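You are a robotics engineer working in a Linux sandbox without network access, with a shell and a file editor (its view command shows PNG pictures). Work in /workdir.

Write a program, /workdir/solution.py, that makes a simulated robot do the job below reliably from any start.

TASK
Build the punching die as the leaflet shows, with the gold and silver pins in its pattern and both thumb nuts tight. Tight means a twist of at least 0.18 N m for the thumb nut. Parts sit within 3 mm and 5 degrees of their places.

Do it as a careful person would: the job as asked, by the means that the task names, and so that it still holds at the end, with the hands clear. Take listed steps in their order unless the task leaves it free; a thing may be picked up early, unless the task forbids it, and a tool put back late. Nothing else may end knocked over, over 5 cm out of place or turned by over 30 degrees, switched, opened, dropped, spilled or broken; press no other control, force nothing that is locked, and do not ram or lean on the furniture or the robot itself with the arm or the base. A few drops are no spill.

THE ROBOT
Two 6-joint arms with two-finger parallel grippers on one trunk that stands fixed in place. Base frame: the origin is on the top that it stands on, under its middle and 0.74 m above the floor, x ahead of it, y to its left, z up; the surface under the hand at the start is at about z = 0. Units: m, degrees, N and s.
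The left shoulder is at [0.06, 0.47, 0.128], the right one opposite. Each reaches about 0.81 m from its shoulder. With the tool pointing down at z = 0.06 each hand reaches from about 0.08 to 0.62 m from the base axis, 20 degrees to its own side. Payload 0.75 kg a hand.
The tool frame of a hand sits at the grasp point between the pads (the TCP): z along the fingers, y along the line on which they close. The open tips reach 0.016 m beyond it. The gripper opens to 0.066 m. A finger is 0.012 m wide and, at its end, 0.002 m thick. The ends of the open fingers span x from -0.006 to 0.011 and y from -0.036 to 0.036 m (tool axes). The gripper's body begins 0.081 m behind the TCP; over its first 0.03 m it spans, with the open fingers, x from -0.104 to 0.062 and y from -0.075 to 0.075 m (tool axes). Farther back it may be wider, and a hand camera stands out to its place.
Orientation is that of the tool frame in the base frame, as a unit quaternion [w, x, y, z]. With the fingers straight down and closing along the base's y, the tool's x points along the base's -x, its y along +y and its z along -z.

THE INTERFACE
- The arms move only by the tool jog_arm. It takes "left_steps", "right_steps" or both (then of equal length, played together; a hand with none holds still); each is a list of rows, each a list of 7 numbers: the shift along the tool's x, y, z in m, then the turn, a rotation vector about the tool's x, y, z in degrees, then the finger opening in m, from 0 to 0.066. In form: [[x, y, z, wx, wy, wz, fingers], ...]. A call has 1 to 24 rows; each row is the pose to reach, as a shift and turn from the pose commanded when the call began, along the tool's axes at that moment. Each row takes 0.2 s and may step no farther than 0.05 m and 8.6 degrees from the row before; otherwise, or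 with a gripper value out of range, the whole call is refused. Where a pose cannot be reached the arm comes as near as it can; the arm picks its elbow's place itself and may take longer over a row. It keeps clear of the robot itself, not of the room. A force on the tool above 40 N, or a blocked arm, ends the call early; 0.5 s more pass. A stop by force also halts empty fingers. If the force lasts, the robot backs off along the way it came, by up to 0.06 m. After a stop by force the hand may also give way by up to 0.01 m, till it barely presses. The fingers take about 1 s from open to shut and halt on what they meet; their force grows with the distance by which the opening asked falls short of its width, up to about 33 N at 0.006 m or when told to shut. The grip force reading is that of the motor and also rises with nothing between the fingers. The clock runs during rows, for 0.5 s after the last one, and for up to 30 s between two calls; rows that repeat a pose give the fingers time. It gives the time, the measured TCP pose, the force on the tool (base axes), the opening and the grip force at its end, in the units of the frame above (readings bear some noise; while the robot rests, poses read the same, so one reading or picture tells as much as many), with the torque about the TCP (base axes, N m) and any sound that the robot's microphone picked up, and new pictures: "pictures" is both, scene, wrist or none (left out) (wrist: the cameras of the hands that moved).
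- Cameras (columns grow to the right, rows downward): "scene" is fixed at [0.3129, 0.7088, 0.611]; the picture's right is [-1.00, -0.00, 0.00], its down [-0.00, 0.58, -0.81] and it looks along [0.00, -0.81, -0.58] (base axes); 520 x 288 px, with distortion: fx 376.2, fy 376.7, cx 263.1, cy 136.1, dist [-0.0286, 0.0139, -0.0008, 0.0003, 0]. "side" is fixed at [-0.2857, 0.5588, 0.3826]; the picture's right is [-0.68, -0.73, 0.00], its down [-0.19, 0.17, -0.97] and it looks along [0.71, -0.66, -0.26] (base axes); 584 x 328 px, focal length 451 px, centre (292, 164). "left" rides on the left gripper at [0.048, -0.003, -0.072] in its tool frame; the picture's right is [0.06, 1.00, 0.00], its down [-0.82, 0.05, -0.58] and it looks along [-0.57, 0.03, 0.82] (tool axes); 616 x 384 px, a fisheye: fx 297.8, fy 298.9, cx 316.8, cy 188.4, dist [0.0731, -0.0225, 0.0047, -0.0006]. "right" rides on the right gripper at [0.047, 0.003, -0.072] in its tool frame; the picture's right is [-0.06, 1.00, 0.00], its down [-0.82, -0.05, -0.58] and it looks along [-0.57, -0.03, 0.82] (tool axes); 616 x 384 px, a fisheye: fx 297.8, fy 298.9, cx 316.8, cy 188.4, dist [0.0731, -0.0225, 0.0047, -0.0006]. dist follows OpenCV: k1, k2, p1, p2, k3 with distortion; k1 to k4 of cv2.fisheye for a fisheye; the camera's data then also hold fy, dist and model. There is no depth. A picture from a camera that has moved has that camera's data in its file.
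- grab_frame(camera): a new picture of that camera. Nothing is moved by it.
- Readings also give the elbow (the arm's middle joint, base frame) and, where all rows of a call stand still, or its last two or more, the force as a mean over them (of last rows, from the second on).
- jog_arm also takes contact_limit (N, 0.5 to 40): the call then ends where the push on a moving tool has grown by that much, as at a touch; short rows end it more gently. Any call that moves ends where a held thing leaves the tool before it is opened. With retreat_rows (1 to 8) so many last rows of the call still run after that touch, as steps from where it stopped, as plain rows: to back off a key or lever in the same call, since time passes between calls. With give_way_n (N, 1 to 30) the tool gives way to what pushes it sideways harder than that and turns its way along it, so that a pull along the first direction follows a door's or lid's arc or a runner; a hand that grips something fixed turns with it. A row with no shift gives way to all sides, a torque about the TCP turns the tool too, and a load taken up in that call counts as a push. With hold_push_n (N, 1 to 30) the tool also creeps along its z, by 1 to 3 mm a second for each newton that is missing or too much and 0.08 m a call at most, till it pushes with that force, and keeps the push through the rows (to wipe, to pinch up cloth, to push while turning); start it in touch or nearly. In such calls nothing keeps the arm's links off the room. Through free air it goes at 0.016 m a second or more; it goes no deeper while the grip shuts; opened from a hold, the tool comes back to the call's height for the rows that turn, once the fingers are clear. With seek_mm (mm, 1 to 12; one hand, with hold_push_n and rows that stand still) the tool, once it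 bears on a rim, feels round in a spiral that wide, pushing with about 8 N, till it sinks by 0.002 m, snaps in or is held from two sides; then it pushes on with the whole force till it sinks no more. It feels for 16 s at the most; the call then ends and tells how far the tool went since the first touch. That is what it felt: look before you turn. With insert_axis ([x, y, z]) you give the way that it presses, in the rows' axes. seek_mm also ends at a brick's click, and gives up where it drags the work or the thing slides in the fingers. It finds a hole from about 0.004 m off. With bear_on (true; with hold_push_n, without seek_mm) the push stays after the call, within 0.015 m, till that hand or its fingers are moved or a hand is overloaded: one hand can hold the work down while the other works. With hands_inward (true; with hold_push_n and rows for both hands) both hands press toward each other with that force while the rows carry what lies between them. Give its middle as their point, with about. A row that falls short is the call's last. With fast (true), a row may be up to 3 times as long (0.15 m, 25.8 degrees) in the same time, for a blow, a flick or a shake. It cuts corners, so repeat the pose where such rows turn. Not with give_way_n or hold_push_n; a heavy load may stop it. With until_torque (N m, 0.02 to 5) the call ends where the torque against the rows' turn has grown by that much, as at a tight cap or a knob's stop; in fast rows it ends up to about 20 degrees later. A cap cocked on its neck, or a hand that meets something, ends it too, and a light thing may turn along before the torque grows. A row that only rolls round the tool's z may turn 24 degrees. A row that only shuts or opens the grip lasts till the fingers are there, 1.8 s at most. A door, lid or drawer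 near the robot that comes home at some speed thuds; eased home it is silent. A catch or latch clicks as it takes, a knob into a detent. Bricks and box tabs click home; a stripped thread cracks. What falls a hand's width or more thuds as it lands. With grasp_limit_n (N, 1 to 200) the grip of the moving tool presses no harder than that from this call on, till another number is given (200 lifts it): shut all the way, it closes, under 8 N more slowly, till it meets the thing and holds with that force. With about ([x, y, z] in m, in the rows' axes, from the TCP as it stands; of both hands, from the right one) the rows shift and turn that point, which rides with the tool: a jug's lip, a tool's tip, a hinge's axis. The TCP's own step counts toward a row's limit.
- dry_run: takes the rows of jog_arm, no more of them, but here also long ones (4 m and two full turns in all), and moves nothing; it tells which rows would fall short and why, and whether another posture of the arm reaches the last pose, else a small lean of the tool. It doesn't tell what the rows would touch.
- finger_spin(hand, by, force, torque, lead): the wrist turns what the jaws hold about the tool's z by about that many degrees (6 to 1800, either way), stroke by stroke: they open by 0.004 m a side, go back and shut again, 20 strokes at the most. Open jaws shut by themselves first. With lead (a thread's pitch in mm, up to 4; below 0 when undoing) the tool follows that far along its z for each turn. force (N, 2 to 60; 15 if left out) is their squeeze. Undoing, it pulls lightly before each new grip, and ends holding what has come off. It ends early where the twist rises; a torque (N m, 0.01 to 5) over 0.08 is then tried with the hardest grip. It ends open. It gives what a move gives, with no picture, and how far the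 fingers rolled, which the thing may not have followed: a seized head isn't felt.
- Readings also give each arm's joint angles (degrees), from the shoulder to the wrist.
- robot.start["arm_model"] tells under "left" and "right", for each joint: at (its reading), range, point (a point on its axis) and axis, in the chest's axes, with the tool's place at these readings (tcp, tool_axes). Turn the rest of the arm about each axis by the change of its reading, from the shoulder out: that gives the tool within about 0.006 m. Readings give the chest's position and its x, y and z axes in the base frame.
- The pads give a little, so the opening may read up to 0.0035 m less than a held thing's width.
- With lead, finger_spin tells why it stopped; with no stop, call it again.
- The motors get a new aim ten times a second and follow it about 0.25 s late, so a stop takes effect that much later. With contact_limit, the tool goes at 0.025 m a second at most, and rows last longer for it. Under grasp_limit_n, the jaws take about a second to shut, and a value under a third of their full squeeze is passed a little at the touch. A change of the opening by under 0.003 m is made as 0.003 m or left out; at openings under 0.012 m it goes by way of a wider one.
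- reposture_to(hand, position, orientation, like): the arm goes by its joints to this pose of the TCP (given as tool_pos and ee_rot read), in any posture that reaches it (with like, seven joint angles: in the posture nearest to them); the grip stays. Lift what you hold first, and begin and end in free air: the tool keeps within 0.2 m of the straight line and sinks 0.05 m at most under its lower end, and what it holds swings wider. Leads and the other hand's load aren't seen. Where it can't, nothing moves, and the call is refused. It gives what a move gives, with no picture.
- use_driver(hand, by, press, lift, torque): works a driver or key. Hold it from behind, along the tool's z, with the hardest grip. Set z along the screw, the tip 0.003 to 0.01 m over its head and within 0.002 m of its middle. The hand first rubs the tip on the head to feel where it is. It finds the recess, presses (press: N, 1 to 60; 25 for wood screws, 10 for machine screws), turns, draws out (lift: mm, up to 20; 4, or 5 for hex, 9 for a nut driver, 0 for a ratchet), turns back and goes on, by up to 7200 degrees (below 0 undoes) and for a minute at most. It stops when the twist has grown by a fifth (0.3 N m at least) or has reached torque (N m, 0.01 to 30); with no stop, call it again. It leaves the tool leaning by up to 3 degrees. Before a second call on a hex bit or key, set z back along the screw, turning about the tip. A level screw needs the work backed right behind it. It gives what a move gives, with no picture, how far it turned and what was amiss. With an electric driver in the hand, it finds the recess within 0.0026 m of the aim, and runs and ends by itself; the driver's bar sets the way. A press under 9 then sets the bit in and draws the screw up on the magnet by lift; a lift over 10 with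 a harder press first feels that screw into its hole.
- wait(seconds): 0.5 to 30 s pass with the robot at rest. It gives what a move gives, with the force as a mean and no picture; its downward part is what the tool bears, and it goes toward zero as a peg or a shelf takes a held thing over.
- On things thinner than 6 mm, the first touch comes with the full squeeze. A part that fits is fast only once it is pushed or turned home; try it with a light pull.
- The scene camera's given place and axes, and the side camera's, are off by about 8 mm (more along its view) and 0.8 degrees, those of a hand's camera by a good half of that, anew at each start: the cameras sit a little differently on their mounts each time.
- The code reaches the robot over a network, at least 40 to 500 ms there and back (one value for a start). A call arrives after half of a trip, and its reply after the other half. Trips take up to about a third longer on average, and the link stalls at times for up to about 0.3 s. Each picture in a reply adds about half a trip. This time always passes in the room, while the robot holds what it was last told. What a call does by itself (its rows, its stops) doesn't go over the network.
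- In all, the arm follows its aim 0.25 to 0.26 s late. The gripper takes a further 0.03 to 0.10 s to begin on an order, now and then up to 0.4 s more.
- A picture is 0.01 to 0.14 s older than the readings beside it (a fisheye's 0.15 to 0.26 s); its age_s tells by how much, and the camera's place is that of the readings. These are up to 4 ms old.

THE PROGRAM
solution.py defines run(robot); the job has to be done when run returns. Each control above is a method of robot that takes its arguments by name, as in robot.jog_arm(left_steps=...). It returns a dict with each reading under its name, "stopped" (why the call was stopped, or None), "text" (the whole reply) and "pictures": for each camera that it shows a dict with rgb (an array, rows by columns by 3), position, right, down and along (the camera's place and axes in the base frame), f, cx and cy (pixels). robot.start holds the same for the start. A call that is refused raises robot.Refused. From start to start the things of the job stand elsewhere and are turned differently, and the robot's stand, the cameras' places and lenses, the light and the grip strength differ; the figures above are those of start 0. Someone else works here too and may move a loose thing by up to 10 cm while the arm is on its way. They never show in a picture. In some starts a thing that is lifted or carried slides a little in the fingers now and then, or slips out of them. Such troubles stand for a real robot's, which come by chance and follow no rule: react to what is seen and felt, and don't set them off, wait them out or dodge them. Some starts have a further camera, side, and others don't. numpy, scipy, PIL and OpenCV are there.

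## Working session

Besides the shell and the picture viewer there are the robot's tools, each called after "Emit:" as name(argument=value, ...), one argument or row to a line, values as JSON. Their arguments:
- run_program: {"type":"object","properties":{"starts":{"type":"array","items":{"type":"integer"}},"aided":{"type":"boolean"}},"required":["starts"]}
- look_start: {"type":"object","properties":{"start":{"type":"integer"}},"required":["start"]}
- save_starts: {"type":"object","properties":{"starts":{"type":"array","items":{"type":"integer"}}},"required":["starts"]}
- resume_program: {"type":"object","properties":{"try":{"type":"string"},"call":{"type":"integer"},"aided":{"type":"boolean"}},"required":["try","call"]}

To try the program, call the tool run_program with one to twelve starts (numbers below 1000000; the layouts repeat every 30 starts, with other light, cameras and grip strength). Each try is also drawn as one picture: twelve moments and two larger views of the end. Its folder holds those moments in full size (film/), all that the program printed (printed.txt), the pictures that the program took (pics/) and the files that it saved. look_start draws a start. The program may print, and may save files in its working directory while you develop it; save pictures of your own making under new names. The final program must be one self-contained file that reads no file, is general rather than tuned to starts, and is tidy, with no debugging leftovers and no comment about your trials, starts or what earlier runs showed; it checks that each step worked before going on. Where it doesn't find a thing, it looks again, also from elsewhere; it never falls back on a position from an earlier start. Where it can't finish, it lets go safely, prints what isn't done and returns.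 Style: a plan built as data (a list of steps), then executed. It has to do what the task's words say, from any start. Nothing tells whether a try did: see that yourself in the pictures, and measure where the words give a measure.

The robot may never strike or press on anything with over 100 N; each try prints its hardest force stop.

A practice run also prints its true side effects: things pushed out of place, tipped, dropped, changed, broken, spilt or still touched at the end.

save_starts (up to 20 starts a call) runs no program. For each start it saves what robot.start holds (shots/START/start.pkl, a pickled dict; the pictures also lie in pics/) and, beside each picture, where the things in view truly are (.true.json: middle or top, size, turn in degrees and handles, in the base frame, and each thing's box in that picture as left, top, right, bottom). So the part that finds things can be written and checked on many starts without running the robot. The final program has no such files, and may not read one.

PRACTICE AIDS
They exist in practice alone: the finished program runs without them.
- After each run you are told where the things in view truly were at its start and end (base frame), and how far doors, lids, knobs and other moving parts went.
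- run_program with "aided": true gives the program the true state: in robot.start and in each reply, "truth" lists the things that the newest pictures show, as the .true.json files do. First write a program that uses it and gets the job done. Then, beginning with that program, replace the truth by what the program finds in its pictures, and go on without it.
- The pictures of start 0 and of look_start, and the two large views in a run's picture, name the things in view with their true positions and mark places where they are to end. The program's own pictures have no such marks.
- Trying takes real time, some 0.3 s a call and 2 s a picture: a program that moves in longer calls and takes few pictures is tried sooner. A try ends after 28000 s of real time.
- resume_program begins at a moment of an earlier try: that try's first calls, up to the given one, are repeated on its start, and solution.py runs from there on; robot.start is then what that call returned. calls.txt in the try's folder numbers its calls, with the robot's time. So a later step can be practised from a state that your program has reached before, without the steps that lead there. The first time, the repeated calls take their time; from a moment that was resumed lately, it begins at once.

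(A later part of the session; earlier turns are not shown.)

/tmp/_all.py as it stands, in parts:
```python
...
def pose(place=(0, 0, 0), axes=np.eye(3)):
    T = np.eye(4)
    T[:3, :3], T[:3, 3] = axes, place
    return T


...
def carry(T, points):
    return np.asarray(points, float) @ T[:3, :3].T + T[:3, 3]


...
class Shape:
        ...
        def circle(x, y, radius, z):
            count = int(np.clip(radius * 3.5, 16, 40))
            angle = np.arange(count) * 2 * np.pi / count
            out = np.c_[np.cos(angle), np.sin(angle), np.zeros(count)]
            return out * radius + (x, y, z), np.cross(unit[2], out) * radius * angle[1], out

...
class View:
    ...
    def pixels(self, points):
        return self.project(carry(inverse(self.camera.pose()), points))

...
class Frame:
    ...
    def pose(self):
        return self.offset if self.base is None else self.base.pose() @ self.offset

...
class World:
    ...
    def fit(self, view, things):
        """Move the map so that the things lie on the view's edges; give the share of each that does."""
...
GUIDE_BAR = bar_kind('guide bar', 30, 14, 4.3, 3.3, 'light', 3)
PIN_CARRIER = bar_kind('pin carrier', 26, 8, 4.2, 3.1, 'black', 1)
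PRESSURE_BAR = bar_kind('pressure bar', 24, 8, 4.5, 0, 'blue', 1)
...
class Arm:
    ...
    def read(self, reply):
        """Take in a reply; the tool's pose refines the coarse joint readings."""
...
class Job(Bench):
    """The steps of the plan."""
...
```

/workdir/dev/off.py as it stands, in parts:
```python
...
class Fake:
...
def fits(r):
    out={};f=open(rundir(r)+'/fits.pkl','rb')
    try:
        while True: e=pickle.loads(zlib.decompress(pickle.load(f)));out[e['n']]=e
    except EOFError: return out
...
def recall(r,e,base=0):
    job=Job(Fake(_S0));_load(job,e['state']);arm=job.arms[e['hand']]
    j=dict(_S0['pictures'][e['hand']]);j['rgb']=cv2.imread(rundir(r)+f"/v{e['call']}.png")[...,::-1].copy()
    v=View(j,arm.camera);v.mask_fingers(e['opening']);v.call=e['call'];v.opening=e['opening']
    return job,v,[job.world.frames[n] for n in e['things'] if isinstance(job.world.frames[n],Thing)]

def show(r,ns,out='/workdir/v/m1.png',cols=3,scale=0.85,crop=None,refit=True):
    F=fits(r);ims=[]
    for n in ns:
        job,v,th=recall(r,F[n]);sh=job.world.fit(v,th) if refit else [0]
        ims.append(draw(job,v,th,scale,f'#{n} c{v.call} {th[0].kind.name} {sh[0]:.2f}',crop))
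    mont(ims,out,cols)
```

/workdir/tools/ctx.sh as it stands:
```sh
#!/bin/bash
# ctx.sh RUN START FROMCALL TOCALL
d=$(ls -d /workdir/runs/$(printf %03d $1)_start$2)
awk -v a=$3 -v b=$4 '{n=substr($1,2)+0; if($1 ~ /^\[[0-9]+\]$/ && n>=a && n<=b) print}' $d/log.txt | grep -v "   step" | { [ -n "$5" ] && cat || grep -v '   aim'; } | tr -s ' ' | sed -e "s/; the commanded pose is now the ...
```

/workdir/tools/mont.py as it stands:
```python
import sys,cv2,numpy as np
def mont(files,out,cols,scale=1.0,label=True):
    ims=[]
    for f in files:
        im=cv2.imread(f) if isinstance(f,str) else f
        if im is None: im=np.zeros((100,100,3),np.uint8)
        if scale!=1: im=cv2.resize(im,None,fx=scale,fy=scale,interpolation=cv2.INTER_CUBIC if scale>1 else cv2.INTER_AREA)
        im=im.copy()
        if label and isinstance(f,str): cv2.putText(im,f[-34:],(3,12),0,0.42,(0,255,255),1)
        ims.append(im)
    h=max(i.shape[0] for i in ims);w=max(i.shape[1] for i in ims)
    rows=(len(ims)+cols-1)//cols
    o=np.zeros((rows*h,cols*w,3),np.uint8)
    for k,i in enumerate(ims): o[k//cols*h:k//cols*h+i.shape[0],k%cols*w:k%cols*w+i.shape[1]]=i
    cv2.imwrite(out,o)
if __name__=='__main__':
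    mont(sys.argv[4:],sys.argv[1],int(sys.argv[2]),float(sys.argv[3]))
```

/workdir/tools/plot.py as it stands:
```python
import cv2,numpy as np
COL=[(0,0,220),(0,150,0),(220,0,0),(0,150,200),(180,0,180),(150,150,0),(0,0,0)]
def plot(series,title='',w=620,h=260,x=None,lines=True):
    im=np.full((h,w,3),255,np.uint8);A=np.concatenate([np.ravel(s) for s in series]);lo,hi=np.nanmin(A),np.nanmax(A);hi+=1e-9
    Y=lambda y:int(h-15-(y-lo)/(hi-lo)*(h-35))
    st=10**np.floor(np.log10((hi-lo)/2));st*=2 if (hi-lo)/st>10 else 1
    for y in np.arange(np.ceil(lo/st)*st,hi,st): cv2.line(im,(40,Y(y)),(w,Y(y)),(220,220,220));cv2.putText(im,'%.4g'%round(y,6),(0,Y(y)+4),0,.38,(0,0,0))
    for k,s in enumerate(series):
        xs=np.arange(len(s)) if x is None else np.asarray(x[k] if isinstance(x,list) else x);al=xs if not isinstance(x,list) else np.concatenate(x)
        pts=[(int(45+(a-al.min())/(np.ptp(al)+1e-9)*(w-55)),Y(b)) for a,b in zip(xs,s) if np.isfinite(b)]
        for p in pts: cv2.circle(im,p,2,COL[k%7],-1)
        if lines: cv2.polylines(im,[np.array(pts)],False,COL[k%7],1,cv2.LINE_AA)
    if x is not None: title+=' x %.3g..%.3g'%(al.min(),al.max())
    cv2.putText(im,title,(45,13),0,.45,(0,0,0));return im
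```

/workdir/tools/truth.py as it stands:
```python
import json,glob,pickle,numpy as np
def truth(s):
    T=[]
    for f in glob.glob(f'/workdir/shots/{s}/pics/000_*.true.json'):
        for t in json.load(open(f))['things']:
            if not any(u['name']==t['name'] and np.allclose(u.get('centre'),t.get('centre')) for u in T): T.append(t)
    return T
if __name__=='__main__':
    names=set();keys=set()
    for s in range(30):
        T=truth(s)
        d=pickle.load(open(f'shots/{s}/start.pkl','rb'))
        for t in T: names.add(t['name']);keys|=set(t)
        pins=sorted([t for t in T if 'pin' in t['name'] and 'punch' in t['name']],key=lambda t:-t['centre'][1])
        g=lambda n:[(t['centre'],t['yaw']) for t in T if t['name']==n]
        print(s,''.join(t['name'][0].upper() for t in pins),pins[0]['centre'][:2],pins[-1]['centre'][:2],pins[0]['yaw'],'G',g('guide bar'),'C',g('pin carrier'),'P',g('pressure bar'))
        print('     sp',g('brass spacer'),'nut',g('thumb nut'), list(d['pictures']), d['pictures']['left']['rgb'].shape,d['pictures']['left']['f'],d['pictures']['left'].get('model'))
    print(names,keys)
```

```bash
cd /workdir && ls runs/022_start8/film | head -20; python3 -c "
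import json,glob
j=json.load(open(glob.glob('shots/3/pics/*right.true.json')[0]))
print(json.dumps(j)[:1500])"
```

```text
00_0s.png
01_18s.png
02_42s.png
03_60s.png
04_79s.png
05_98s.png
06_123s.png
07_150s.png
08_178s.png
09_212s.png
10_265s.png
11_309s.png
{"time_s": 0.0, "things": [{"name": "guide bar", "centre": [0.367, -0.282, 0.019], "size": [0.274, 0.03, 0.014], "yaw": -15.0, "tilt": 0, "foot_top_z": [0.012, 0.026], "box": [132, -19, 209, 161]}, {"name": "pin carrier", "centre": [0.339, -0.387, 0.016], "size": [0.274, 0.026, 0.008], "yaw": -15.0, "tilt": 0, "foot_top_z": [0.012, 0.02], "box": [47, -20, 149, 186]}, {"name": "pressure bar", "centre": [0.353, -0.335, 0.016], "size": [0.274, 0.024, 0.008], "yaw": -15.0, "tilt": 0, "foot_top_z": [0.012, 0.02], "box": [88, -19, 175, 174]}, {"name": "long punch pin", "centre": [0.453, 0.035, 0.032], "size": [0.013, 0.013, 0.051], "yaw": -99.0, "tilt": 0, "foot_top_z": [0.006, 0.057], "box": [452, 144, 467, 154]}, {"name": "short punch pin", "centre": [0.458, 0.071, 0.03], "size": [0.013, 0.013, 0.047], "yaw": -99.0, "tilt": 0, "foot_top_z": [0.006, 0.053], "box": [478, 146, 493, 162]}, {"name": "long punch pin", "centre": [0.447, 0.0, 0.032], "size": [0.013, 0.013, 0.051], "yaw": -99.0, "tilt": 0, "foot_top_z": [0.006, 0.057]}, {"name": "short punch pin", "centre": [0.441, -0.036, 0.03], "size": [0.013, 0.013, 0.047], "yaw": -99.0, "tilt": 0, "foot_top_z": [0.006, 0.053]}, {"name": "short punch pin", "centre": [0.424, -0.143, 0.03], "size": [0.013, 0.013, 0.047], "yaw": -99.0, "tilt": 0, "foot_top_z": [0.006, 0.053], "box": [298, 142, 310, 159]}, {"name": "long punch pin", "centre": [0.436, -0.071, 0.032], "size": [0.013, 0.013, 0.051], "yaw": -99.0, "tilt": 0, "foot_top_z": [0.0
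```

```bash
cd /workdir && for s in 5 6 9; do echo == $s; grep -n "held thing\|passed its limit\|TROUBLE" runs/022_start$s/log.txt | cut -c1-170 | head -12; done; W=200 tools/ctx.sh 22 5 262 284
```

```text
== 5
127:[121] TEXT jog_arm {'pictures': 'wrist'} ['stopped in row 1 (right hand): the held thing left the tool; the commanded pose is now the measured one'] stopped in row 1 
129:[121] TROUBLE the guide bar has slipped
322:[269] TEXT jog_arm {'pictures': 'none'} ['stopped in row 13 (right hand): the held thing left the tool; the commanded pose is now the measured one'] stopped in row 13
323:[269] STOP stopped in row 13 (right hand): the held thing left the tool; the commanded pose is now the measured one
324:[269] TROUBLE the right arm stopped early (stopped in row 13 (right hand): the held thing left the tool; the commanded pose is now the measured one)
330:[280] TEXT jog_arm {'pictures': 'none'} ['stops so far: 1, the hardest at 52 N', 'stopped in row 7 (right hand): the force on the tool passed its limit at 52 N (the r
331:[280] STOP stopped in row 7 (right hand): the force on the tool passed its limit at 52 N (the readings are from after the stop); the commanded pose is now the measure
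332:[280] TROUBLE the right arm stopped early (stopped in row 7 (right hand): the force on the tool passed its limit at 52 N (the readings are from after the stop); the c
818:[477] TROUBLE the gold pin is not where it was
1656:[802] TROUBLE the silver pin does not go in
2172:[988] TROUBLE the silver pin does not go in
2536:[1132] TEXT jog_arm {'pictures': 'none'} ['stops so far: 1, the hardest at 52 N', 'stopped in row 4 (left hand): the held thing left the tool; the commanded pose is 
== 6
292:[248] TEXT jog_arm {'pictures': 'none'} ['stopped in row 6 (right hand): the held thing left the tool; the commanded pose is now the measured one'] stopped in row 6 (
293:[248] STOP stopped in row 6 (right hand): the held thing left the tool; the commanded pose is now the measured one
294:[248] TROUBLE the right arm stopped early (stopped in row 6 (right hand): the held thing left the tool; the commanded pose is now the measured one)
867:[656] TEXT jog_arm {'pictures': 'none'} ['heard: thud', 'stopped in row 5 (left hand): the held thing left the tool; the commanded pose is now the measured one'] stop
868:[656] STOP stopped in row 5 (left hand): the held thing left the tool; the commanded pose is now the measured one
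869:[656] TROUBLE the left arm stopped early (stopped in row 5 (left hand): the held thing left the tool; the commanded pose is now the measured one)
870:[660] TROUBLE the thumb nut is lost
871:[662] TROUBLE the thumb nut is lost
== 9
142:[127] TEXT jog_arm {'pictures': 'none'} ['stopped in row 6 (right hand): the held thing left the tool; the commanded pose is now the measured one'] stopped in row 6 (
143:[127] STOP stopped in row 6 (right hand): the held thing left the tool; the commanded pose is now the measured one
144:[127] TROUBLE the right arm stopped early (stopped in row 6 (right hand): the held thing left the tool; the commanded pose is now the measured one)
193:[167] TROUBLE the die is not where it was
[263] dip 13.4 told 11.4 left 3.01
[264] dip 13.4 told 14.42 left -0.46
[265] fit#91 pin ca:0.94 prior 0.8 n 207
[265] closed in [-1.49 -0.57 0.43 1.12 0.43 -0.15]
[266] grip 25.5
[268] fit#92 pin ca:0.96 prior 0.3 n 206
[268] held [1.9 0.08 4.54] [ 0.12 0.16 0.23 0.13 -0.22 -0.12] w 25.5
[268] thread pin carrier 0.95 [ 62.21 34.59 68.64 -1.39 78.48 -28.37]
[269] TEXT
[269] STOP stopped in row 13 (right hand): the held thing left the tool
[269] TROUBLE the right arm stopped early (stopped in row 13 (right hand): the held thing left the tool)
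[275] fit#93 pin ca:0.73 prior 1.6 n 238
[275] fit#94 pin ca:0.84 prior 1.0 n 192
[277] fit#95 pin ca:0.68 prior 1.0 n 382
[277] pick pin carrier 19.51 [ 48.72 12.43 114.58 -0.09 55.01 -109.53]
[279] fit#96 pin ca:0.82 prior 9.3 n 207
[280] TEXT
[280] STOP stopped in row 7 (right hand): the force on the tool passed its limit at 52 N (the readings are from after the stop)
[280] TROUBLE the right arm stopped early (stopped in row 7 (right hand): the force on the tool passed its limit at 52 N (the readings are from after the stop))
[281] TEXT
[282] TEXT
[283] TEXT reposture_to {'hand': 'right', 'position': [0.30, -0.19, 0.19], 'orientation': [-0.05, 0.98, -0.17, 0.04]} ['stops so far: 1, the hardest at 52 N'] None
[284] TEXT
```

```bash
cd /workdir && cat > /tmp/a.py <<'E'
exec(open('/workdir/dev/off.py').read())
show('22/5',[90,91,92,93,95,96],cols=2,scale=1.0)
E
python3 /tmp/a.py
```

```text
(no output)
```

View /workdir/v/m1.png

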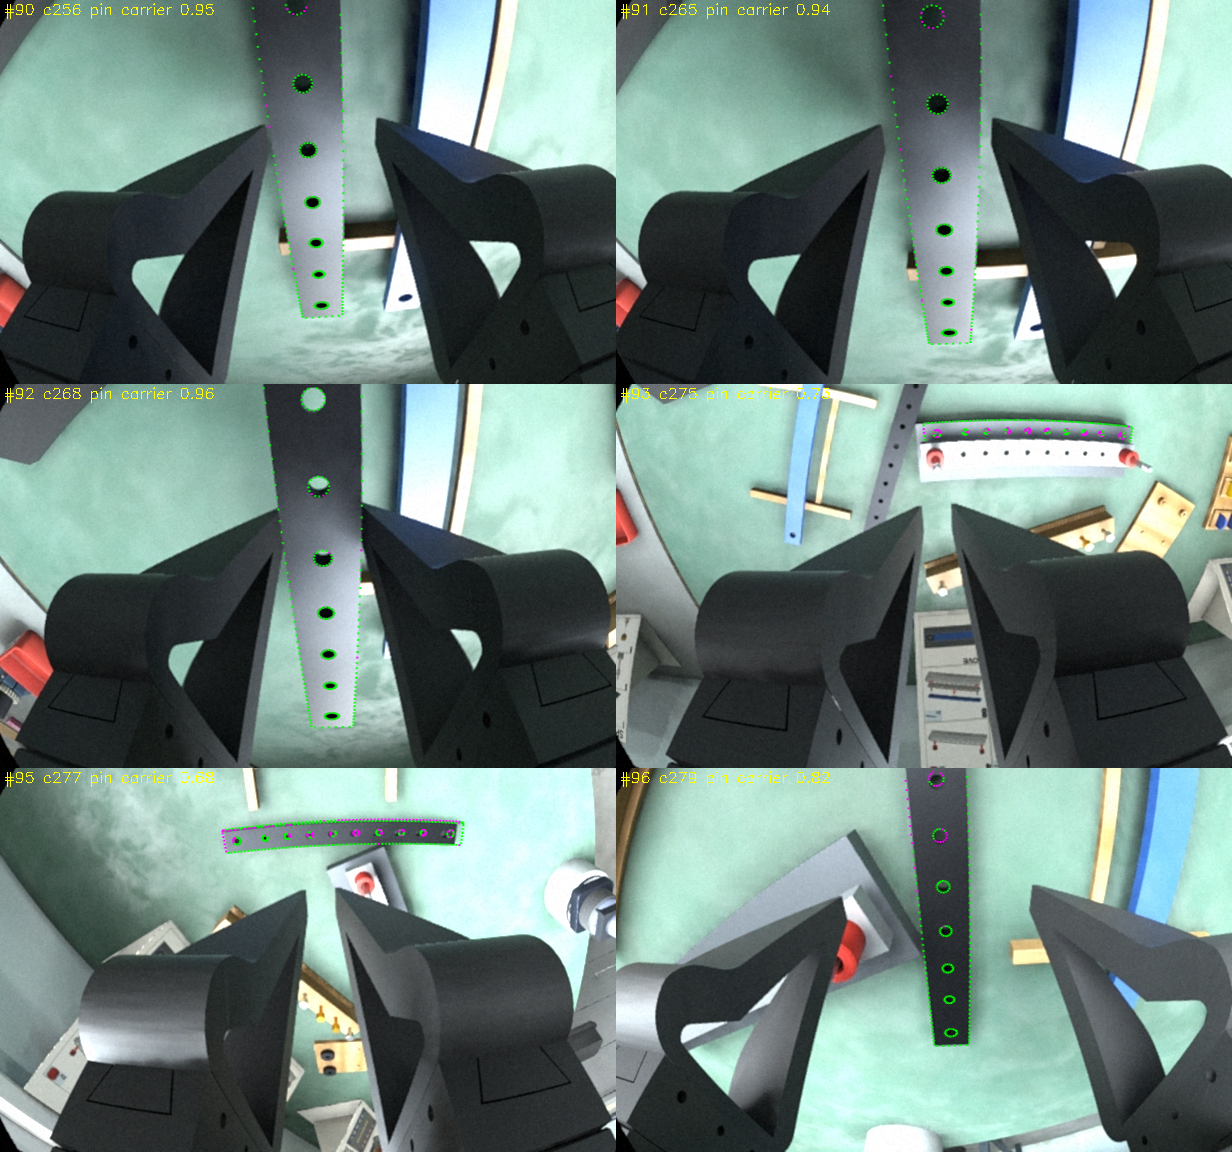

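```bash
cd /workdir && grep -n "pick guide\|pick press\|closed in" runs/022_start8/log.txt | head -30; grep -n "fit#.*guide :\|fit#.*pressu" runs/022_start8/log.txt | cut -c1-90 | head -40
```

```text
49:[49] closed in [ 1.34  0.08  1.28  0.04  0.5  -0.06]
88:[78] closed in [ 0.78 -0.03  1.78 -0.14  0.69  0.06]
116:[105] closed in [-0.15  0.13  0.23  0.14 -0.03  0.04]
136:[120] pick guide bar 0.75 [ 31.31  20.55 100.28   2.93  59.    22.54]
143:[127] closed in [ 0.07 -0.5   1.09  0.02  0.41  0.01]
171:[151] closed in [ 0.19 -0.24 -0.   -0.12  0.21 -0.01]
14:[16]  fit#7 guide :0.97 prior 0.9 n 306
15:[18]  fit#8 guide :0.96 prior 1.4 n 384
19:[22]  fit#10 pressu:0.75 prior 0.7 n 254
20:[22]  fit#11 pressu:0.48 prior 5.4 n 254
21:[22]  fit#12 pressu:0.58 prior 4.5 n 241
137:[122]  fit#45 guide :0.98 prior 1.8 n 211
138:[124]  fit#46 guide :0.98 prior 0.9 n 210
142:[127]  fit#47 guide :0.98 prior 0.9 n 211
145:[130]  fit#48 guide :0.98 prior 0.2 n 211
149:[132]  fit#50 guide :0.94 prior 0.2 n 212
155:[136]  fit#51 guide :0.89 prior 0.2 n 212
161:[142]  fit#52 die:0.80 guide :0.29 prior 1.7 n 393
176:[156]  fit#57 die:0.43 guide :0.40 prior 3.9 n 291
177:[156]  fit#58 die:0.36 guide :0.38 prior 5.5 n 463
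180:[160]  fit#59 die:0.43 guide :0.35 prior 4.6 n 473
181:[160]  fit#60 die:0.42 guide :0.34 prior 3.7 n 473
184:[164]  fit#61 die:0.41 guide :0.37 prior 3.4 n 469
185:[164]  fit#62 die:0.44 guide :0.35 prior 3.2 n 463
```

```bash
cd /workdir && cat > /tmp/a.py <<'E'
exec(open('/workdir/dev/off.py').read())
r='22/8';F=fits(r);ims=[]
for n in (7,8,45,46,47,48):
    job,v,th=recall(r,F[n]);job.world.fit(v,th)
    im=cv2.resize(v.image[...,::-1].astype(np.uint8),None,fx=1,fy=1)
    G=job.one[GUIDE_BAR].pose() if n<48 else G
    if n==48: G=G0
    G0=G
    ims.append(im)
mont(ims,'/workdir/v/m1.png',2)
E
python3 /tmp/a.py
```

```text
(no output)
```

View /workdir/v/m1.png

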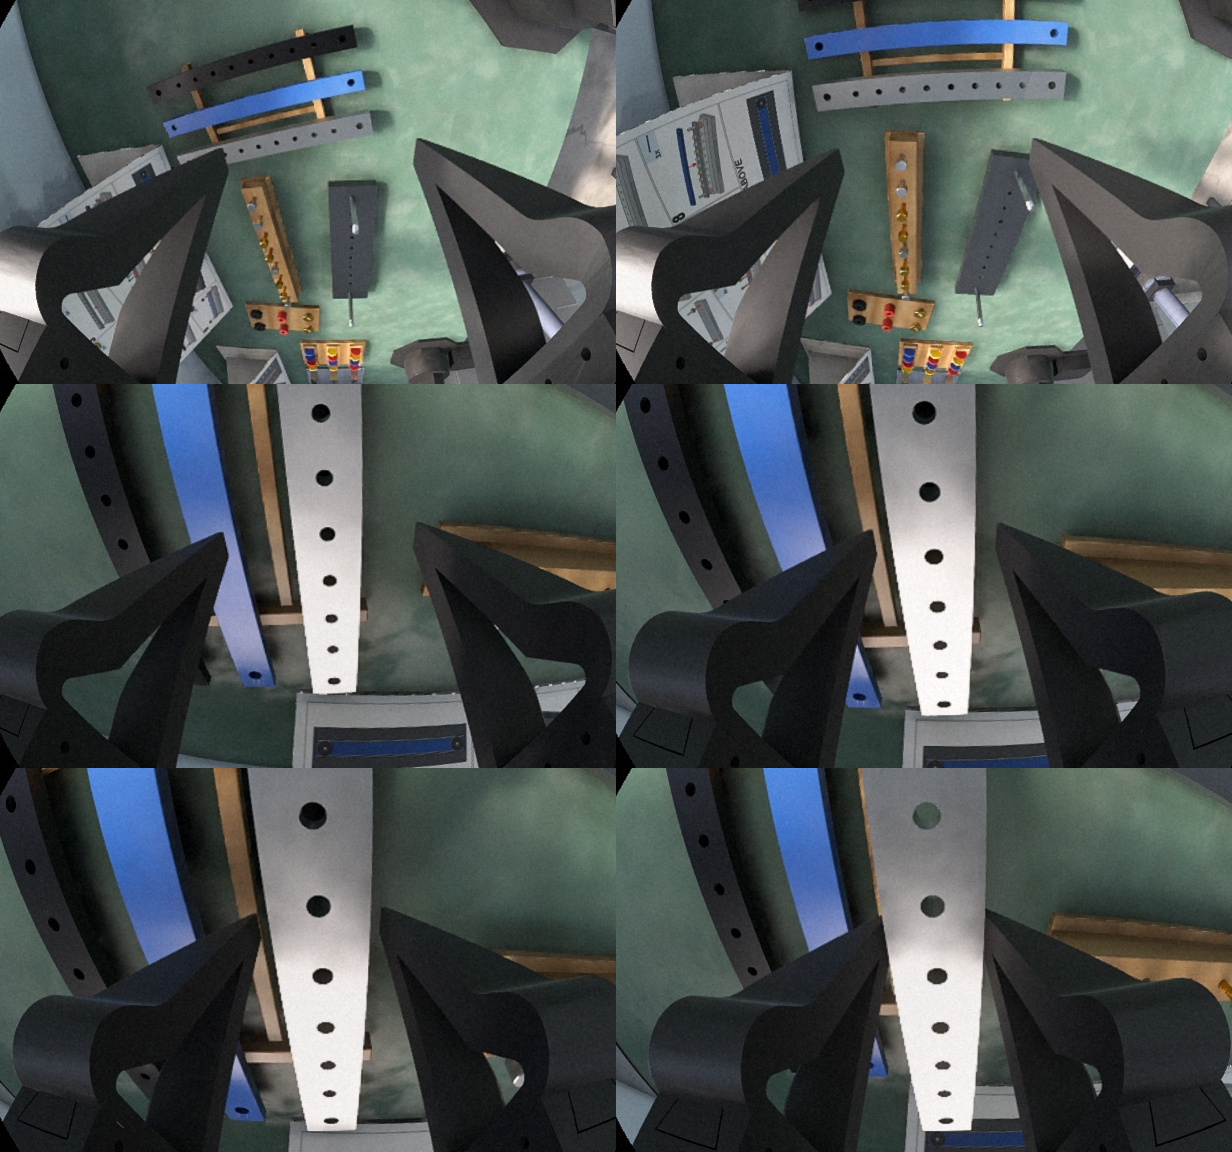

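```bash
cd /workdir && grep -n "pick press" runs/022_start*/log.txt | cut -c1-100; cat > /tmp/a.py <<'E'
exec(open('/workdir/dev/off.py').read())
r='22/11';F=fits(r)
J=Job(Fake(_S0));ip=J.world.frames.index(J.one[PRESSURE_BAR]);ic=J.world.frames.index(J.one[PIN_CARRIER]);ig=J.world.frames.index(J.one[GUIDE_BAR])
ns=[n for n,e in F.items() if e['things'][0] in(ip,ic,ig)]
print(ns)
ims=[]
sel=[n for n in ns if F[n]['things'][0]==ip and n>100][:3]+[n for n in ns if F[n]['things'][0]==ic and n>50][:1]
for n in sel:
    job,v,th=recall(r,F[n]);job.world.fit(v,th)
    P=job.one[PRESSURE_BAR].pose();G=P.copy();G[2,3]=0
    im=cv2.resize(v.image[...,::-1].astype(np.uint8),None,fx=2,fy=2,interpolation=cv2.INTER_CUBIC)
    for z,c in ((0,(0,0,255)),(4,(0,255,255)),(12,(255,0,0))):
        for y in (23,31,-23,-31):
            p=v.pixels(carry(G,[(x,y,z) for x in range(-75,76,15)]))
            for u in p: cv2.circle(im,tuple(np.round((u+.5)*2-.5).astype(int).tolist()),1,c,-1)
    ims.append(im[:,300:920])
mont(ims,'/workdir/v/m1.png',2)
E
python3 /tmp/a.py
```

```text
runs/022_start1/log.txt:757:[572] pick pressure bar 1.63 [ 25.09   0.3  130.93   3.5   47.85  48.89]
runs/022_start11/log.txt:681:[529] pick pressure bar 0.75 [ 23.62  16.2  108.63  -2.05  54.57  22.59
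runs/022_start12/log.txt:784:[589] pick pressure bar 0.62 [ 23.69   3.09 127.45   2.21  51.08  18.62
runs/022_start13/log.txt:701:[544] pick pressure bar 1.07 [ 28.02  10.46 117.92  -5.52  53.18  32.16
runs/022_start2/log.txt:591:[487] pick pressure bar 1.35 [ 36.22   3.07 127.31   1.3   50.04  40.4 ]
runs/022_start5/log.txt:2254:[1020] pick pressure bar 1.88 [ 35.54  -1.42 133.63  -0.24  49.66  56.5
runs/022_start6/log.txt:735:[566] pick pressure bar 1.0 [ 34.69   8.91 119.31   1.98  52.72  29.87]
runs/022_start7/log.txt:677:[532] pick pressure bar 1.55 [ 25.4    4.94 124.36   3.99  50.9   46.57]
[7, 8, 9, 43, 44, 45, 46, 48, 49, 74, 75, 76, 77, 79, 80, 146, 147, 148, 149, 151, 152, 154, 155, 157, 158]
```

View /workdir/v/m1.png

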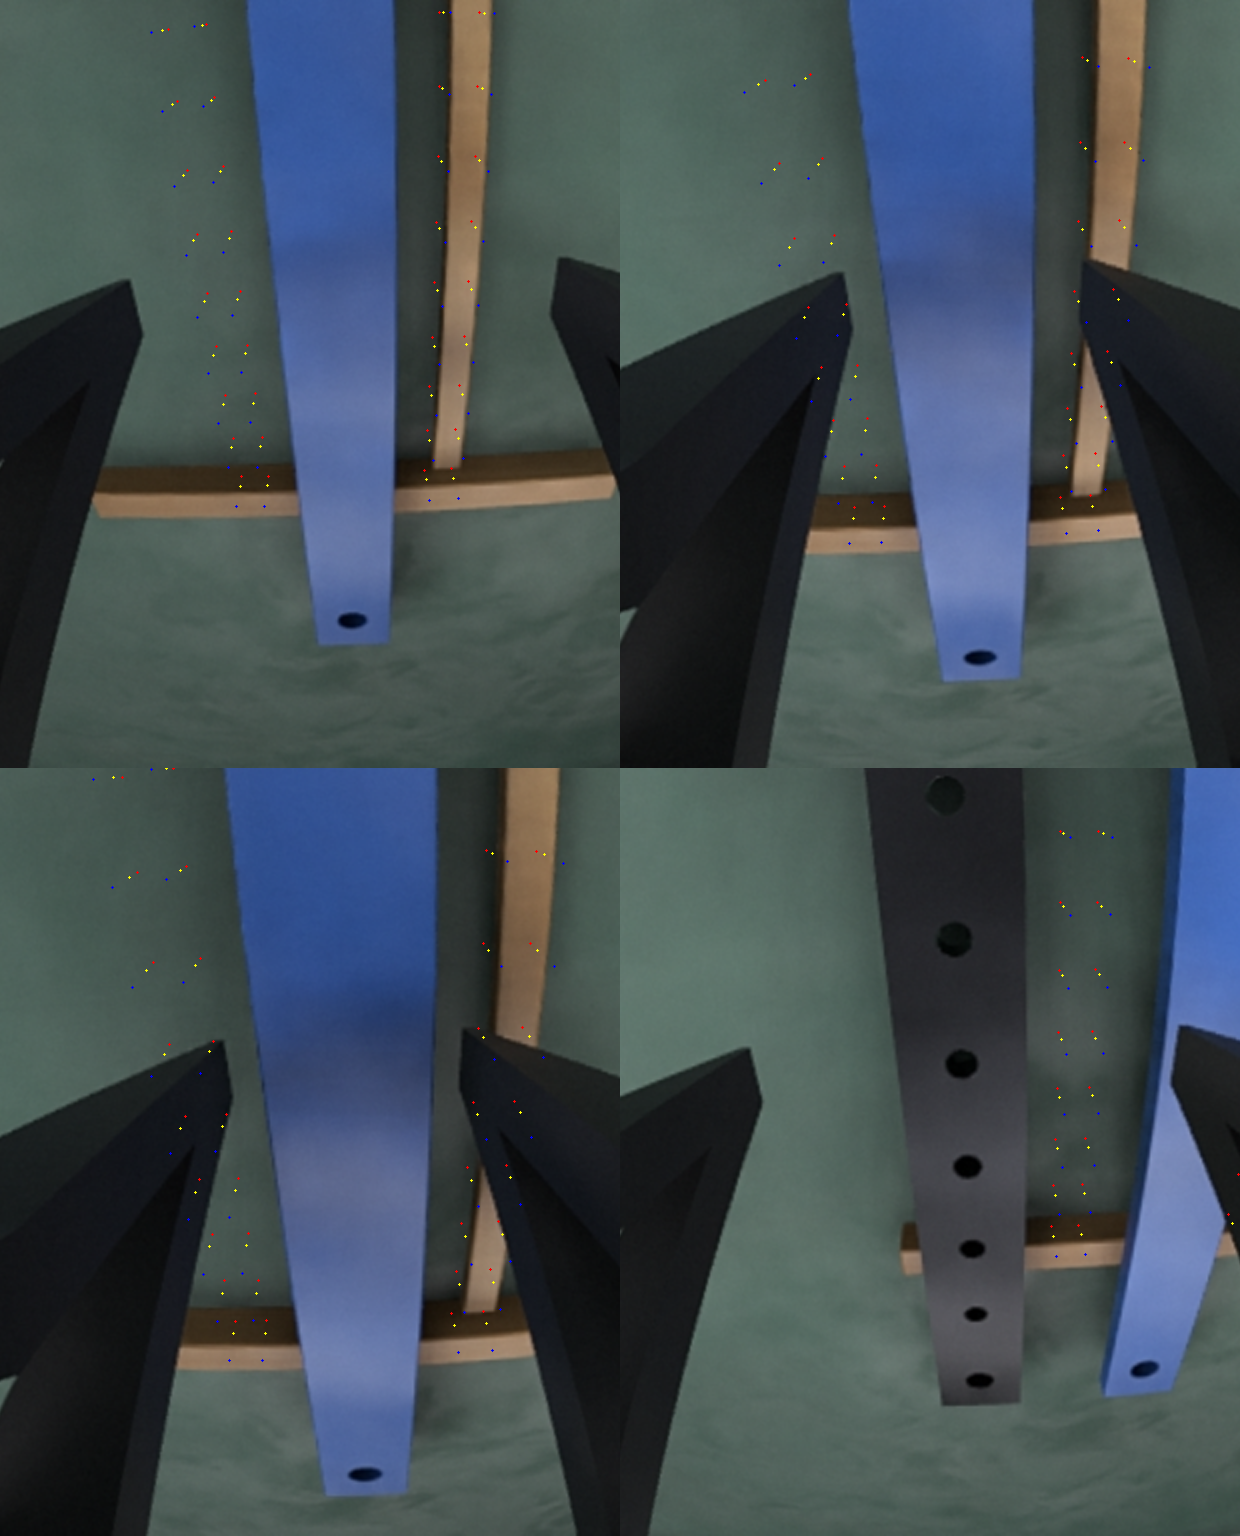

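```bash
cd /workdir && grep EXP runs/024_start8/log.txt | tr -s ' ' | cut -c1-170; grep -h "dipped" runs/022_start*/log.txt | wc -l; for s in 1 2 6 7 11 12 13; do echo == $s; awk '/thread thumb/{f=1} /STEP/{f=0} f&&/dipped|dip |mounted|held/' runs/022_start$s/log.txt | tr -s ' ' | cut -c1-120 | grep -v held; done
```

```text
[137] EXP start [-0.56 -0.42 82.51 -0.53 -0.19 86.42] die [-0.17 0.59 0.05] F [-2.2, -4.3, -3.0]
[141] EXP 0.3 0 aimed 0 0 [-0.25 0.61 77.38 -0.24 -0.58 79.14] die [ 0.09 -0.38 -0.05] F [3.1, 4.9, -3.6]
[143] EXP 0.3 0 wiggled [-0.34 -0.34 68.6 -0.31 -0.56 72.42] die [-0.04 0.42 0.09] F [1.5, 1.7, -0.9]
[147] EXP 0.3 1 aimed 1 0 [-0.13 -0.63 80.95 -0.13 -0.82 81.6 ] die [ 0. -0.11 -0.08] F [-1.0, -5.0, -7.0]
[149] EXP 0.3 1 wiggled [-0.99 -0.08 69.84 -0.94 -0.38 74.93] die [-0.08 0.22 0.05] F [-2.9, -4.7, -2.8]
[153] EXP 0.3 2 aimed -1 0 [-1.58 0.81 83.11 -1.58 0.54 84.02] die [ 0.09 -0.32 0. ] F [0.4, 0.4, -5.0]
[155] EXP 0.3 2 wiggled [-1.02 -0.4 72.52 -1.01 -0.57 75.18] die [-0.25 0.42 0.03] F [0.1, -0.8, -1.9]
[159] EXP 0.3 3 aimed 0 1 [ 0. 0.35 83.02 0. 0.39 83.41] die [ 0.08 -0.12 -0.09] F [2.2, 2.5, -4.2]
[161] EXP 0.3 3 wiggled [ 0.28 0.47 81.79 0.28 0.29 82.11] die [-0.05 -0.03 0.07] F [-3.4, -7.5, 6.3]
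[164] EXP 0.3 4 aimed 0 -1 [ 0.33 -0.74 85.01 0.33 -1.29 85.29] die [ 0.02 0.18 -0.13] F [-0.1, -0.1, 0.5]
[166] EXP 0.3 4 wiggled [-0.27 -0.52 71.05 -0.23 -0.84 75.11] die [-0.09 -0.13 0.1 ] F [-0.2, 0.2, -1.0]
[170] EXP 0.3 5 aimed 0.5 0.5 [ 0.37 0.03 84.35 0.37 0.06 83.56] die [-0.11 -0.03 0.03] F [2.0, 0.9, -0.2]
[172] EXP 0.3 5 wiggled [-1.08 0.17 67.96 -1.01 0.29 73.71] die [-0.07 0.17 -0.01] F [-1.0, -4.8, -4.1]
[175] EXP 0.5 0 aimed 0 0 [ 0.43 -0.28 86.12 0.43 -0.3 85.51] die [-0.06 -0.04 -0.01] F [-0.4, -1.8, -3.4]
[177] EXP 0.5 0 wiggled [-0.15 -0.47 70.76 -0.14 -0.69 73.28] die [ 0.26 0.05 -0.01] F [-0.4, -1.5, -1.9]
[181] EXP 0.5 1 aimed 1 0 [ 0.27 -0.75 84.21 0.28 -0.91 83.5 ] die [-0.05 -0.16 0.02] F [-1.2, -5.4, -5.8]
[183] EXP 0.5 1 wiggled [ 0.28 0.54 81.96 0.28 0.35 82.66] die [-0.04 0.44 0. ] F [-3.6, -9.2, 8.3]
[185] EXP 0.5 2 aimed -1 0 [-1.01 0.56 85.27 -1.01 0.43 85.18] die [-0.04 -0.41 -0.05] F [3.9, 5.9, -3.5]
[187] EXP 0.5 2 wiggled [-0.99 -0.07 70.55 -0.96 0.37 74.02] die [0.1 0.14 0.07] F [2.0, 3.1, -1.3]
[191] EXP 0.5 3 aimed 0 1 [ 0.07 0.73 86.79 0.09 0.47 83.89] die [-0.1 -0.08 -0.02] F [2.9, 1.3, -3.7]
[193] EXP 0.5 3 wiggled [-0.46 0.29 68. -0.37 0.41 74.84] die [0.03 0.27 0.03] F [1.0, 0.2, -1.6]
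[197] EXP 0.5 4 aimed 0 -1 [ 0.01 -0.73 85.89 0.01 -1.36 87.33] die [-0.12 -0.15 -0.13] F [-1.0, -2.5, -4.8]
[199] EXP 0.5 4 wiggled [ 0.2 -0.46 71.34 0.22 -0.76 74.16] die [-0.12 0.1 0.1 ] F [0.3, -0.5, -2.6]
[203] EXP 0.5 5 aimed 0.5 0.5 [ 0.48 0.01 87.15 0.49 0.44 84.94] die [ 0.11 -0.13 -0. ] F [3.1, 2.3, -1.4]
[205] EXP 0.5 5 wiggled [-0.58 0.53 66.81 -0.46 0.39 74.6 ] die [ 0.01 -0.02 0.05] F [-2.1, -4.9, -3.4]
186
== 1
[672] dip 11.46 told 9.46 left 5.29
[673] dip 11.46 told 12.46 left 3.15
[674] dipped 0 [-0.51 -0.42 -3.85]
[677] mounted 0.92 [-0.18 0.02 -0.58 0. -0.01 0. ]
[719] dip 13.96 told 11.96 left 7.1
[720] dip 13.96 told 14.96 left 4.18
[721] dipped 0 [ 0.01 0.45 -3.37]
[724] mounted 0.93 [ 0.26 0.1 -0.33 -0. 0.01 0. ]
== 2
[537] dip 11.04 told 9.04 left 8.38
[538] dip 11.04 told 12.04 left 8.37
[539] dipped 0 [-1.11 -0.67 1.09]
[545] dip 10.33 told 8.33 left 5.67
[546] dip 10.33 told 11.33 left 5.69
[547] dipped 1 [ 0.33 0.61 -1.4 ]
[553] dip 11.69 told 9.69 left 11.17
[554] dip 11.69 told 12.69 left 9.66
[555] dipped 2 [-3.04 -1.6 1.65]
[561] dip 11.09 told 9.09 left 5.72
[562] dip 11.09 told 12.09 left 5.72
[563] dipped 3 [ 0.13 0.69 -1.63]
[572] dip 12.02 told 10.02 left 6.37
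[573] dip 12.02 told 13.02 left 6.16
[574] dipped 4 [ 0.4 0.83 -1.15]
[589] dip 13.08 told 11.08 left 3.25
[590] dip 13.08 told 14.33 left -0.31
[615] dip 7.79 told 5.79 left -1.6
== 6
[646] dip 13.23 told 11.23 left 5.62
[647] dip 13.23 told 14.23 left 5.61
[648] dipped 0 [ 0.28 0.05 -1.51]
[653] dip 10.85 told 8.85 left 7.21
[654] dip 10.85 told 11.85 left 7.2
[655] dipped 1 [ 0.98 0.46 -0.52]
== 7
[613] dip 10.67 told 8.67 left 5.07
[614] dip 10.67 told 11.67 left 5.05
[615] dipped 0 [-0.11 -0.02 -2.12]
[618] mounted 0.89 [-0.12 -0.06 -0.57 0. -0.01 0. ]
[657] dip 11.74 told 9.74 left 4.41
[658] dip 11.74 told 12.74 left 4.4
[659] dipped 0 [ 0.2 0.19 -2.66]
[662] mounted 0.96 [ 0.29 0.01 -0.19 0. 0.01 -0. ]
== 11
[627] dip 10.3 told 8.3 left 3.97
[628] dip 10.3 told 11.3 left 3.97
[629] dipped 0 [-0.25 -0.05 -3.23]
[632] mounted 0.93 [-0.15 -0.14 -0.37 0. -0.01 0. ]
[668] dip 11.91 told 9.91 left 5.56
[669] dip 11.91 told 12.91 left 5.48
[670] dipped 0 [-0.2 0.79 -1.6 ]
[683] dip 12.21 told 10.21 left 5.87
[684] dip 12.21 told 13.21 left 5.79
[685] dipped 0 [ 0.52 0.37 -2.35]
[688] mounted 0.93 [0.24 0.01 0.15 0. 0.01 0. ]
== 12
[696] dip 11.19 told 9.19 left 5.17
[697] dip 11.19 told 12.19 left 5.18
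[698] dipped 0 [ 0.38 0.09 -1.95]
[701] mounted 0.92 [ 0.12 -0.05 0.57 -0. -0. -0. ]
[740] dip 12.59 told 10.59 left 3.46
[741] dip 12.59 told 13.59 left 3.45
[742] dipped 0 [ 0.65 -0.49 -3.79]
[745] mounted 0.92 [ 0.04 -0.24 -0.62 0.01 0.01 -0. ]
== 13
[700] dip 10.88 told 8.88 left 4.63
[701] dip 10.88 told 11.88 left 4.63
[702] dipped 0 [-0.31 0.1 -2.49]
[705] mounted 0.94 [-0.15 -0.04 0.48 0. -0.01 0. ]
[747] dip 12.12 told 10.12 left 5.4
[748] dip 12.12 told 13.12 left 5.4
[749] dipped 0 [ 0.37 0.24 -1.67]
[760] dip 9.88 told 7.88 left 5.98
[761] dip 9.88 told 10.88 left 5.96
[762] dipped 1 [ 0.37 -0.14 -1.33]
[769] dip 11.4 told 9.4 left 7.9
[770] dip 11.4 told 12.4 left 7.9
[771] dipped 2 [-0.42 -0.06 -0.4 ]
```

```bash
cd /workdir && for k in "guide " "pin ca" "pressu" "spacer" "buffer" "gold p" "silver" "thumb "; do echo "$k: $(for s in 1 2 5 6 7 8 9 11 12 13; do grep -B1 "   held" runs/022_start$s/log.txt | grep "fit#[0-9]* $k:" | sed -e 's/.*:\([01]\.[0-9]*\) .*/\1/'; done | sort | awk '{a[NR]=$1} END{print NR, a[1],a[2],a[3],a[4],a[5],"|",a[int(NR*.1)+1],a[int(NR*.25)],a[int(NR*.5)],a[NR]}')"; done; for s in 1 2 7 11; do awk '/pick pressure/{f=1} /STEP/{f=0} f&&/dipped|closed in|held|seated|mounted|fit#.* pressu/' runs/022_start$s/log.txt | tr -s ' ' | cut -c1-130; echo; done
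```

```text
guide : 30 0.62 0.86 0.88 0.89 0.91 | 0.89 0.93 0.95 0.98
pin ca: 29 0.53 0.54 0.82 0.84 0.86 | 0.82 0.86 0.89 0.96
pressu: 64 0.55 0.79 0.82 0.83 0.84 | 0.85 0.91 0.94 0.97
spacer: 80 0.55 0.65 0.67 0.67 0.70 | 0.72 0.78 0.82 0.91
buffer: 65 0.74 0.75 0.78 0.78 0.79 | 0.80 0.82 0.85 0.92
gold p: 68 0.46 0.49 0.50 0.55 0.56 | 0.62 0.76 0.82 0.91
silver: 96 0.60 0.64 0.65 0.68 0.69 | 0.73 0.79 0.83 0.93
thumb : 67 0.48 0.51 0.65 0.65 0.68 | 0.70 0.80 0.86 0.95
[576] fit#160 pressu:0.98 prior 1.7 n 112
[578] fit#161 pressu:0.97 prior 0.6 n 111
[582] fit#162 pressu:0.98 prior 0.9 n 113
[582] closed in [ 1.04 -0.86 1.12 0.62 0.28 0.11]
[585] fit#163 pressu:0.96 prior 0.4 n 113
[585] held [-1.22 -0.04 3.97] [-0.15 -0.13 0.05 -0.15 -0.06 -0.25] w 23.2
[588] fit#165 pressu:0.94 prior 1.7 n 113
[588] held [-1.11 -0.39 4.24] [ 0.11 -0.23 0.63 0.11 -0.46 -0.09] w 23.2
[607] fit#166 pressu:0.94 prior 0.5 n 113
[607] held [-0.86 -0.35 4.19] [ 0.26 -0.06 -0.4 0.25 0.13 0.31] w 23.2
[607] dipped 0 [ 0.01 0.04 -0.43 0.01 0.49 0.34]
[609] fit#168 pressu:0.94 prior 0.5 n 113
[609] held [-1.02 -0.42 4.32] [-0.16 0.11 0.65 -0.16 -0.24 -0.4 ] w 23.2
[629] fit#169 pressu:0.91 prior 0.8 n 113
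[629] held [-0.79 -0.37 4.24] [ 0.2 0.01 1.48 0.26 0.09 -1.64] w 23.2
[629] dipped 1 [-2.23 0.39 -0.68 -2.23 -0.03 0.37]
[631] fit#171 pressu:0.96 prior 0.4 n 113
[631] held [-1.01 -0.43 4.32] [-0.23 0.07 0.67 -0.2 -0.19 -0.5 ] w 23.2
[637] fit#172 pressu:0.87 prior 0.7 n 113
[637] held [-0.55 -0.4 4.27] [ 0.46 -0.01 -0.08 0.46 0.06 -0.02] w 23.2
[637] dipped 2 [ 1.32 0.24 -7.14 1.32 0.02 -7.94]
[640] seated 5.34
[643] fit#173 die:0.75 guide :0.85 pin ca:0.70 pressu:0.73 prior 3.5 n 308
[643] mounted 0.73 [ 0.06 0.53 5.02 -0.01 -0.04 -0.01]

[491] fit#149 pressu:0.98 prior 1.7 n 110
[493] fit#150 pressu:0.98 prior 0.8 n 108
[496] fit#151 pressu:0.96 prior 1.1 n 110
[496] closed in [0.99 0.01 0.26 0. 0.01 0.15]
[499] fit#152 pressu:0.94 prior 0.3 n 110
[499] held [-0.92 0.06 4.75] [ 0.09 0.09 0.05 0.09 0.03 -0.25] w 23.5
[502] fit#154 pressu:0.96 prior 1.4 n 109
[502] held [-0.07 -0.09 3.74] [ 0.85 -0.14 -1.66 0.85 -0.17 -0.37] w 23.5
[508] fit#155 pressu:0.83 prior 1.2 n 109
[508] held [ 0.24 -0.19 4.12] [ 0.31 -0.05 0.33 0.31 -0.13 0.44] w 23.5
[508] dipped 0 [ 0.42 0.32 -5.64 0.41 0.96 -7.48]
[511] seated -0.64
[514] fit#156 die:0.87 pressu:0.63 prior 0.9 n 220
[514] mounted 0.63 [-0.03 -0.2 -0.78 0. -0.01 -0.01]

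[536] fit#147 pressu:0.98 prior 2.6 n 111
[538] fit#148 pressu:0.97 prior 1.7 n 110
[542] fit#149 pressu:0.98 prior 0.8 n 112
[542] closed in [ 0.54 -0.97 1.18 0.26 0.05 0.01]
[545] fit#150 pressu:0.92 prior 0.5 n 112
[545] held [-0.77 0.07 3.94] [-0.3 0.18 0.18 -0.3 -0.08 0.06] w 23.5
[548] fit#152 pressu:0.92 prior 1.5 n 112
[548] held [-0.21 -0.12 2.83] [ 0.56 0.05 -2.06 0.57 -0.44 -0.15] w 23.5
[563] fit#153 pressu:0.96 prior 1.4 n 112
[563] held [ 0.03 -0.24 3.29] [ 0.23 -0.16 0.21 0.23 -0.07 0.7 ] w 23.5
[563] dipped 0 [ 0.16 -0.07 0.12 0.16 -0.17 0.02]
[565] fit#155 pressu:0.94 prior 0.6 n 112
[565] held [ 0.08 -0.18 2.91] [ 0.05 0.17 -0.74 0.06 -0.06 -0.02] w 23.5
[577] fit#156 pressu:0.96 prior 1.4 n 112
[577] held [ 0.18 -0.3 3.35] [ 0.11 -0.23 1.38 0.09 0. -0.5 ] w 23.5
[577] dipped 1 [-1.83 -0.64 -0.58 -1.83 -0.25 -0.44]
[579] fit#158 pressu:0.91 prior 0.6 n 112
[579] held [ 0.34 -0.35 3.82] [ 0.16 -0.14 1.11 0.16 0.03 -0.16] w 23.5
[583] fit#159 pressu:0.95 prior 0.2 n 112
[583] held [ 0.36 -0.34 3.76] [ 0.01 0.04 -0.13 0.01 -0.03 0.01] w 23.5
[583] dipped 2 [ 1.25 0.26 -4.73 1.25 -0.13 -6.44]
[587] seated 4.46
[590] fit#160 die:0.88 pressu:0.78 prior 2.6 n 215
[590] mounted 0.78 [ 0.06 -0.2 4.77 0. -0.04 -0.01]

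[533] fit#146 pressu:0.98 prior 1.6 n 113
[535] fit#147 pressu:0.98 prior 1.2 n 110
[541] fit#148 pressu:0.96 prior 0.8 n 111
[541] closed in [ 0.11 -0.45 0.34 -0.11 -0.16 -0.07]
[544] fit#149 pressu:0.97 prior 0.5 n 111
[544] held [-0.01 -0.12 4.5 ] [-0.3 -0.14 -0.17 -0.3 -0.07 0.09] w 23.6
[547] fit#151 pressu:0.96 prior 1.3 n 110
[547] held [ 1.1 -0.11 3.53] [ 1.11 -0.13 -0.47 1.1 0.15 -1.46] w 23.6
[558] fit#152 pressu:0.96 prior 0.7 n 110
[558] held [ 1.62 -0.11 3.63] [ 0.53 0.03 0.87 0.51 -0.03 -0.67] w 23.6
[558] dipped 0 [ 0.56 -0.36 1.16 0.57 -0.7 2.02]
[560] fit#154 pressu:0.96 prior 0.5 n 110
[560] held [ 2.1 -0.12 3.4 ] [ 0.49 -0.02 -0.18 0.49 0.02 -0.28] w 23.6
[579] fit#155 pressu:0.94 prior 0.5 n 110
[579] held [ 2.4 -0.12 3.5 ] [ 0.31 0.01 0.89 0.29 -0.01 -0.69] w 23.6
[579] dipped 1 [-0.86 -1.38 1.34 -0.85 -1.23 1.87]
[581] fit#157 pressu:0.97 prior 0.3 n 110
[581] held [ 2.69 -0.13 3.32] [ 0.29 -0.04 -0.23 0.29 0.02 -0.15] w 23.6
[600] fit#158 pressu:0.88 prior 0.5 n 101
[600] held [ 2.82 -0.11 3.47] [ 0.14 0.02 0.54 0.12 0.01 -0.24] w 23.6
[600] dipped 2 [ 1.18 0.45 -10.31 1.21 0.58 -6.3 ]
[605] seated 0.57
[608] fit#159 die:0.87 pressu:0.61 prior 2.1 n 215
[608] mounted 0.61 [-0.03 -0.54 -0.93 0.01 -0.01 -0.01]
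```

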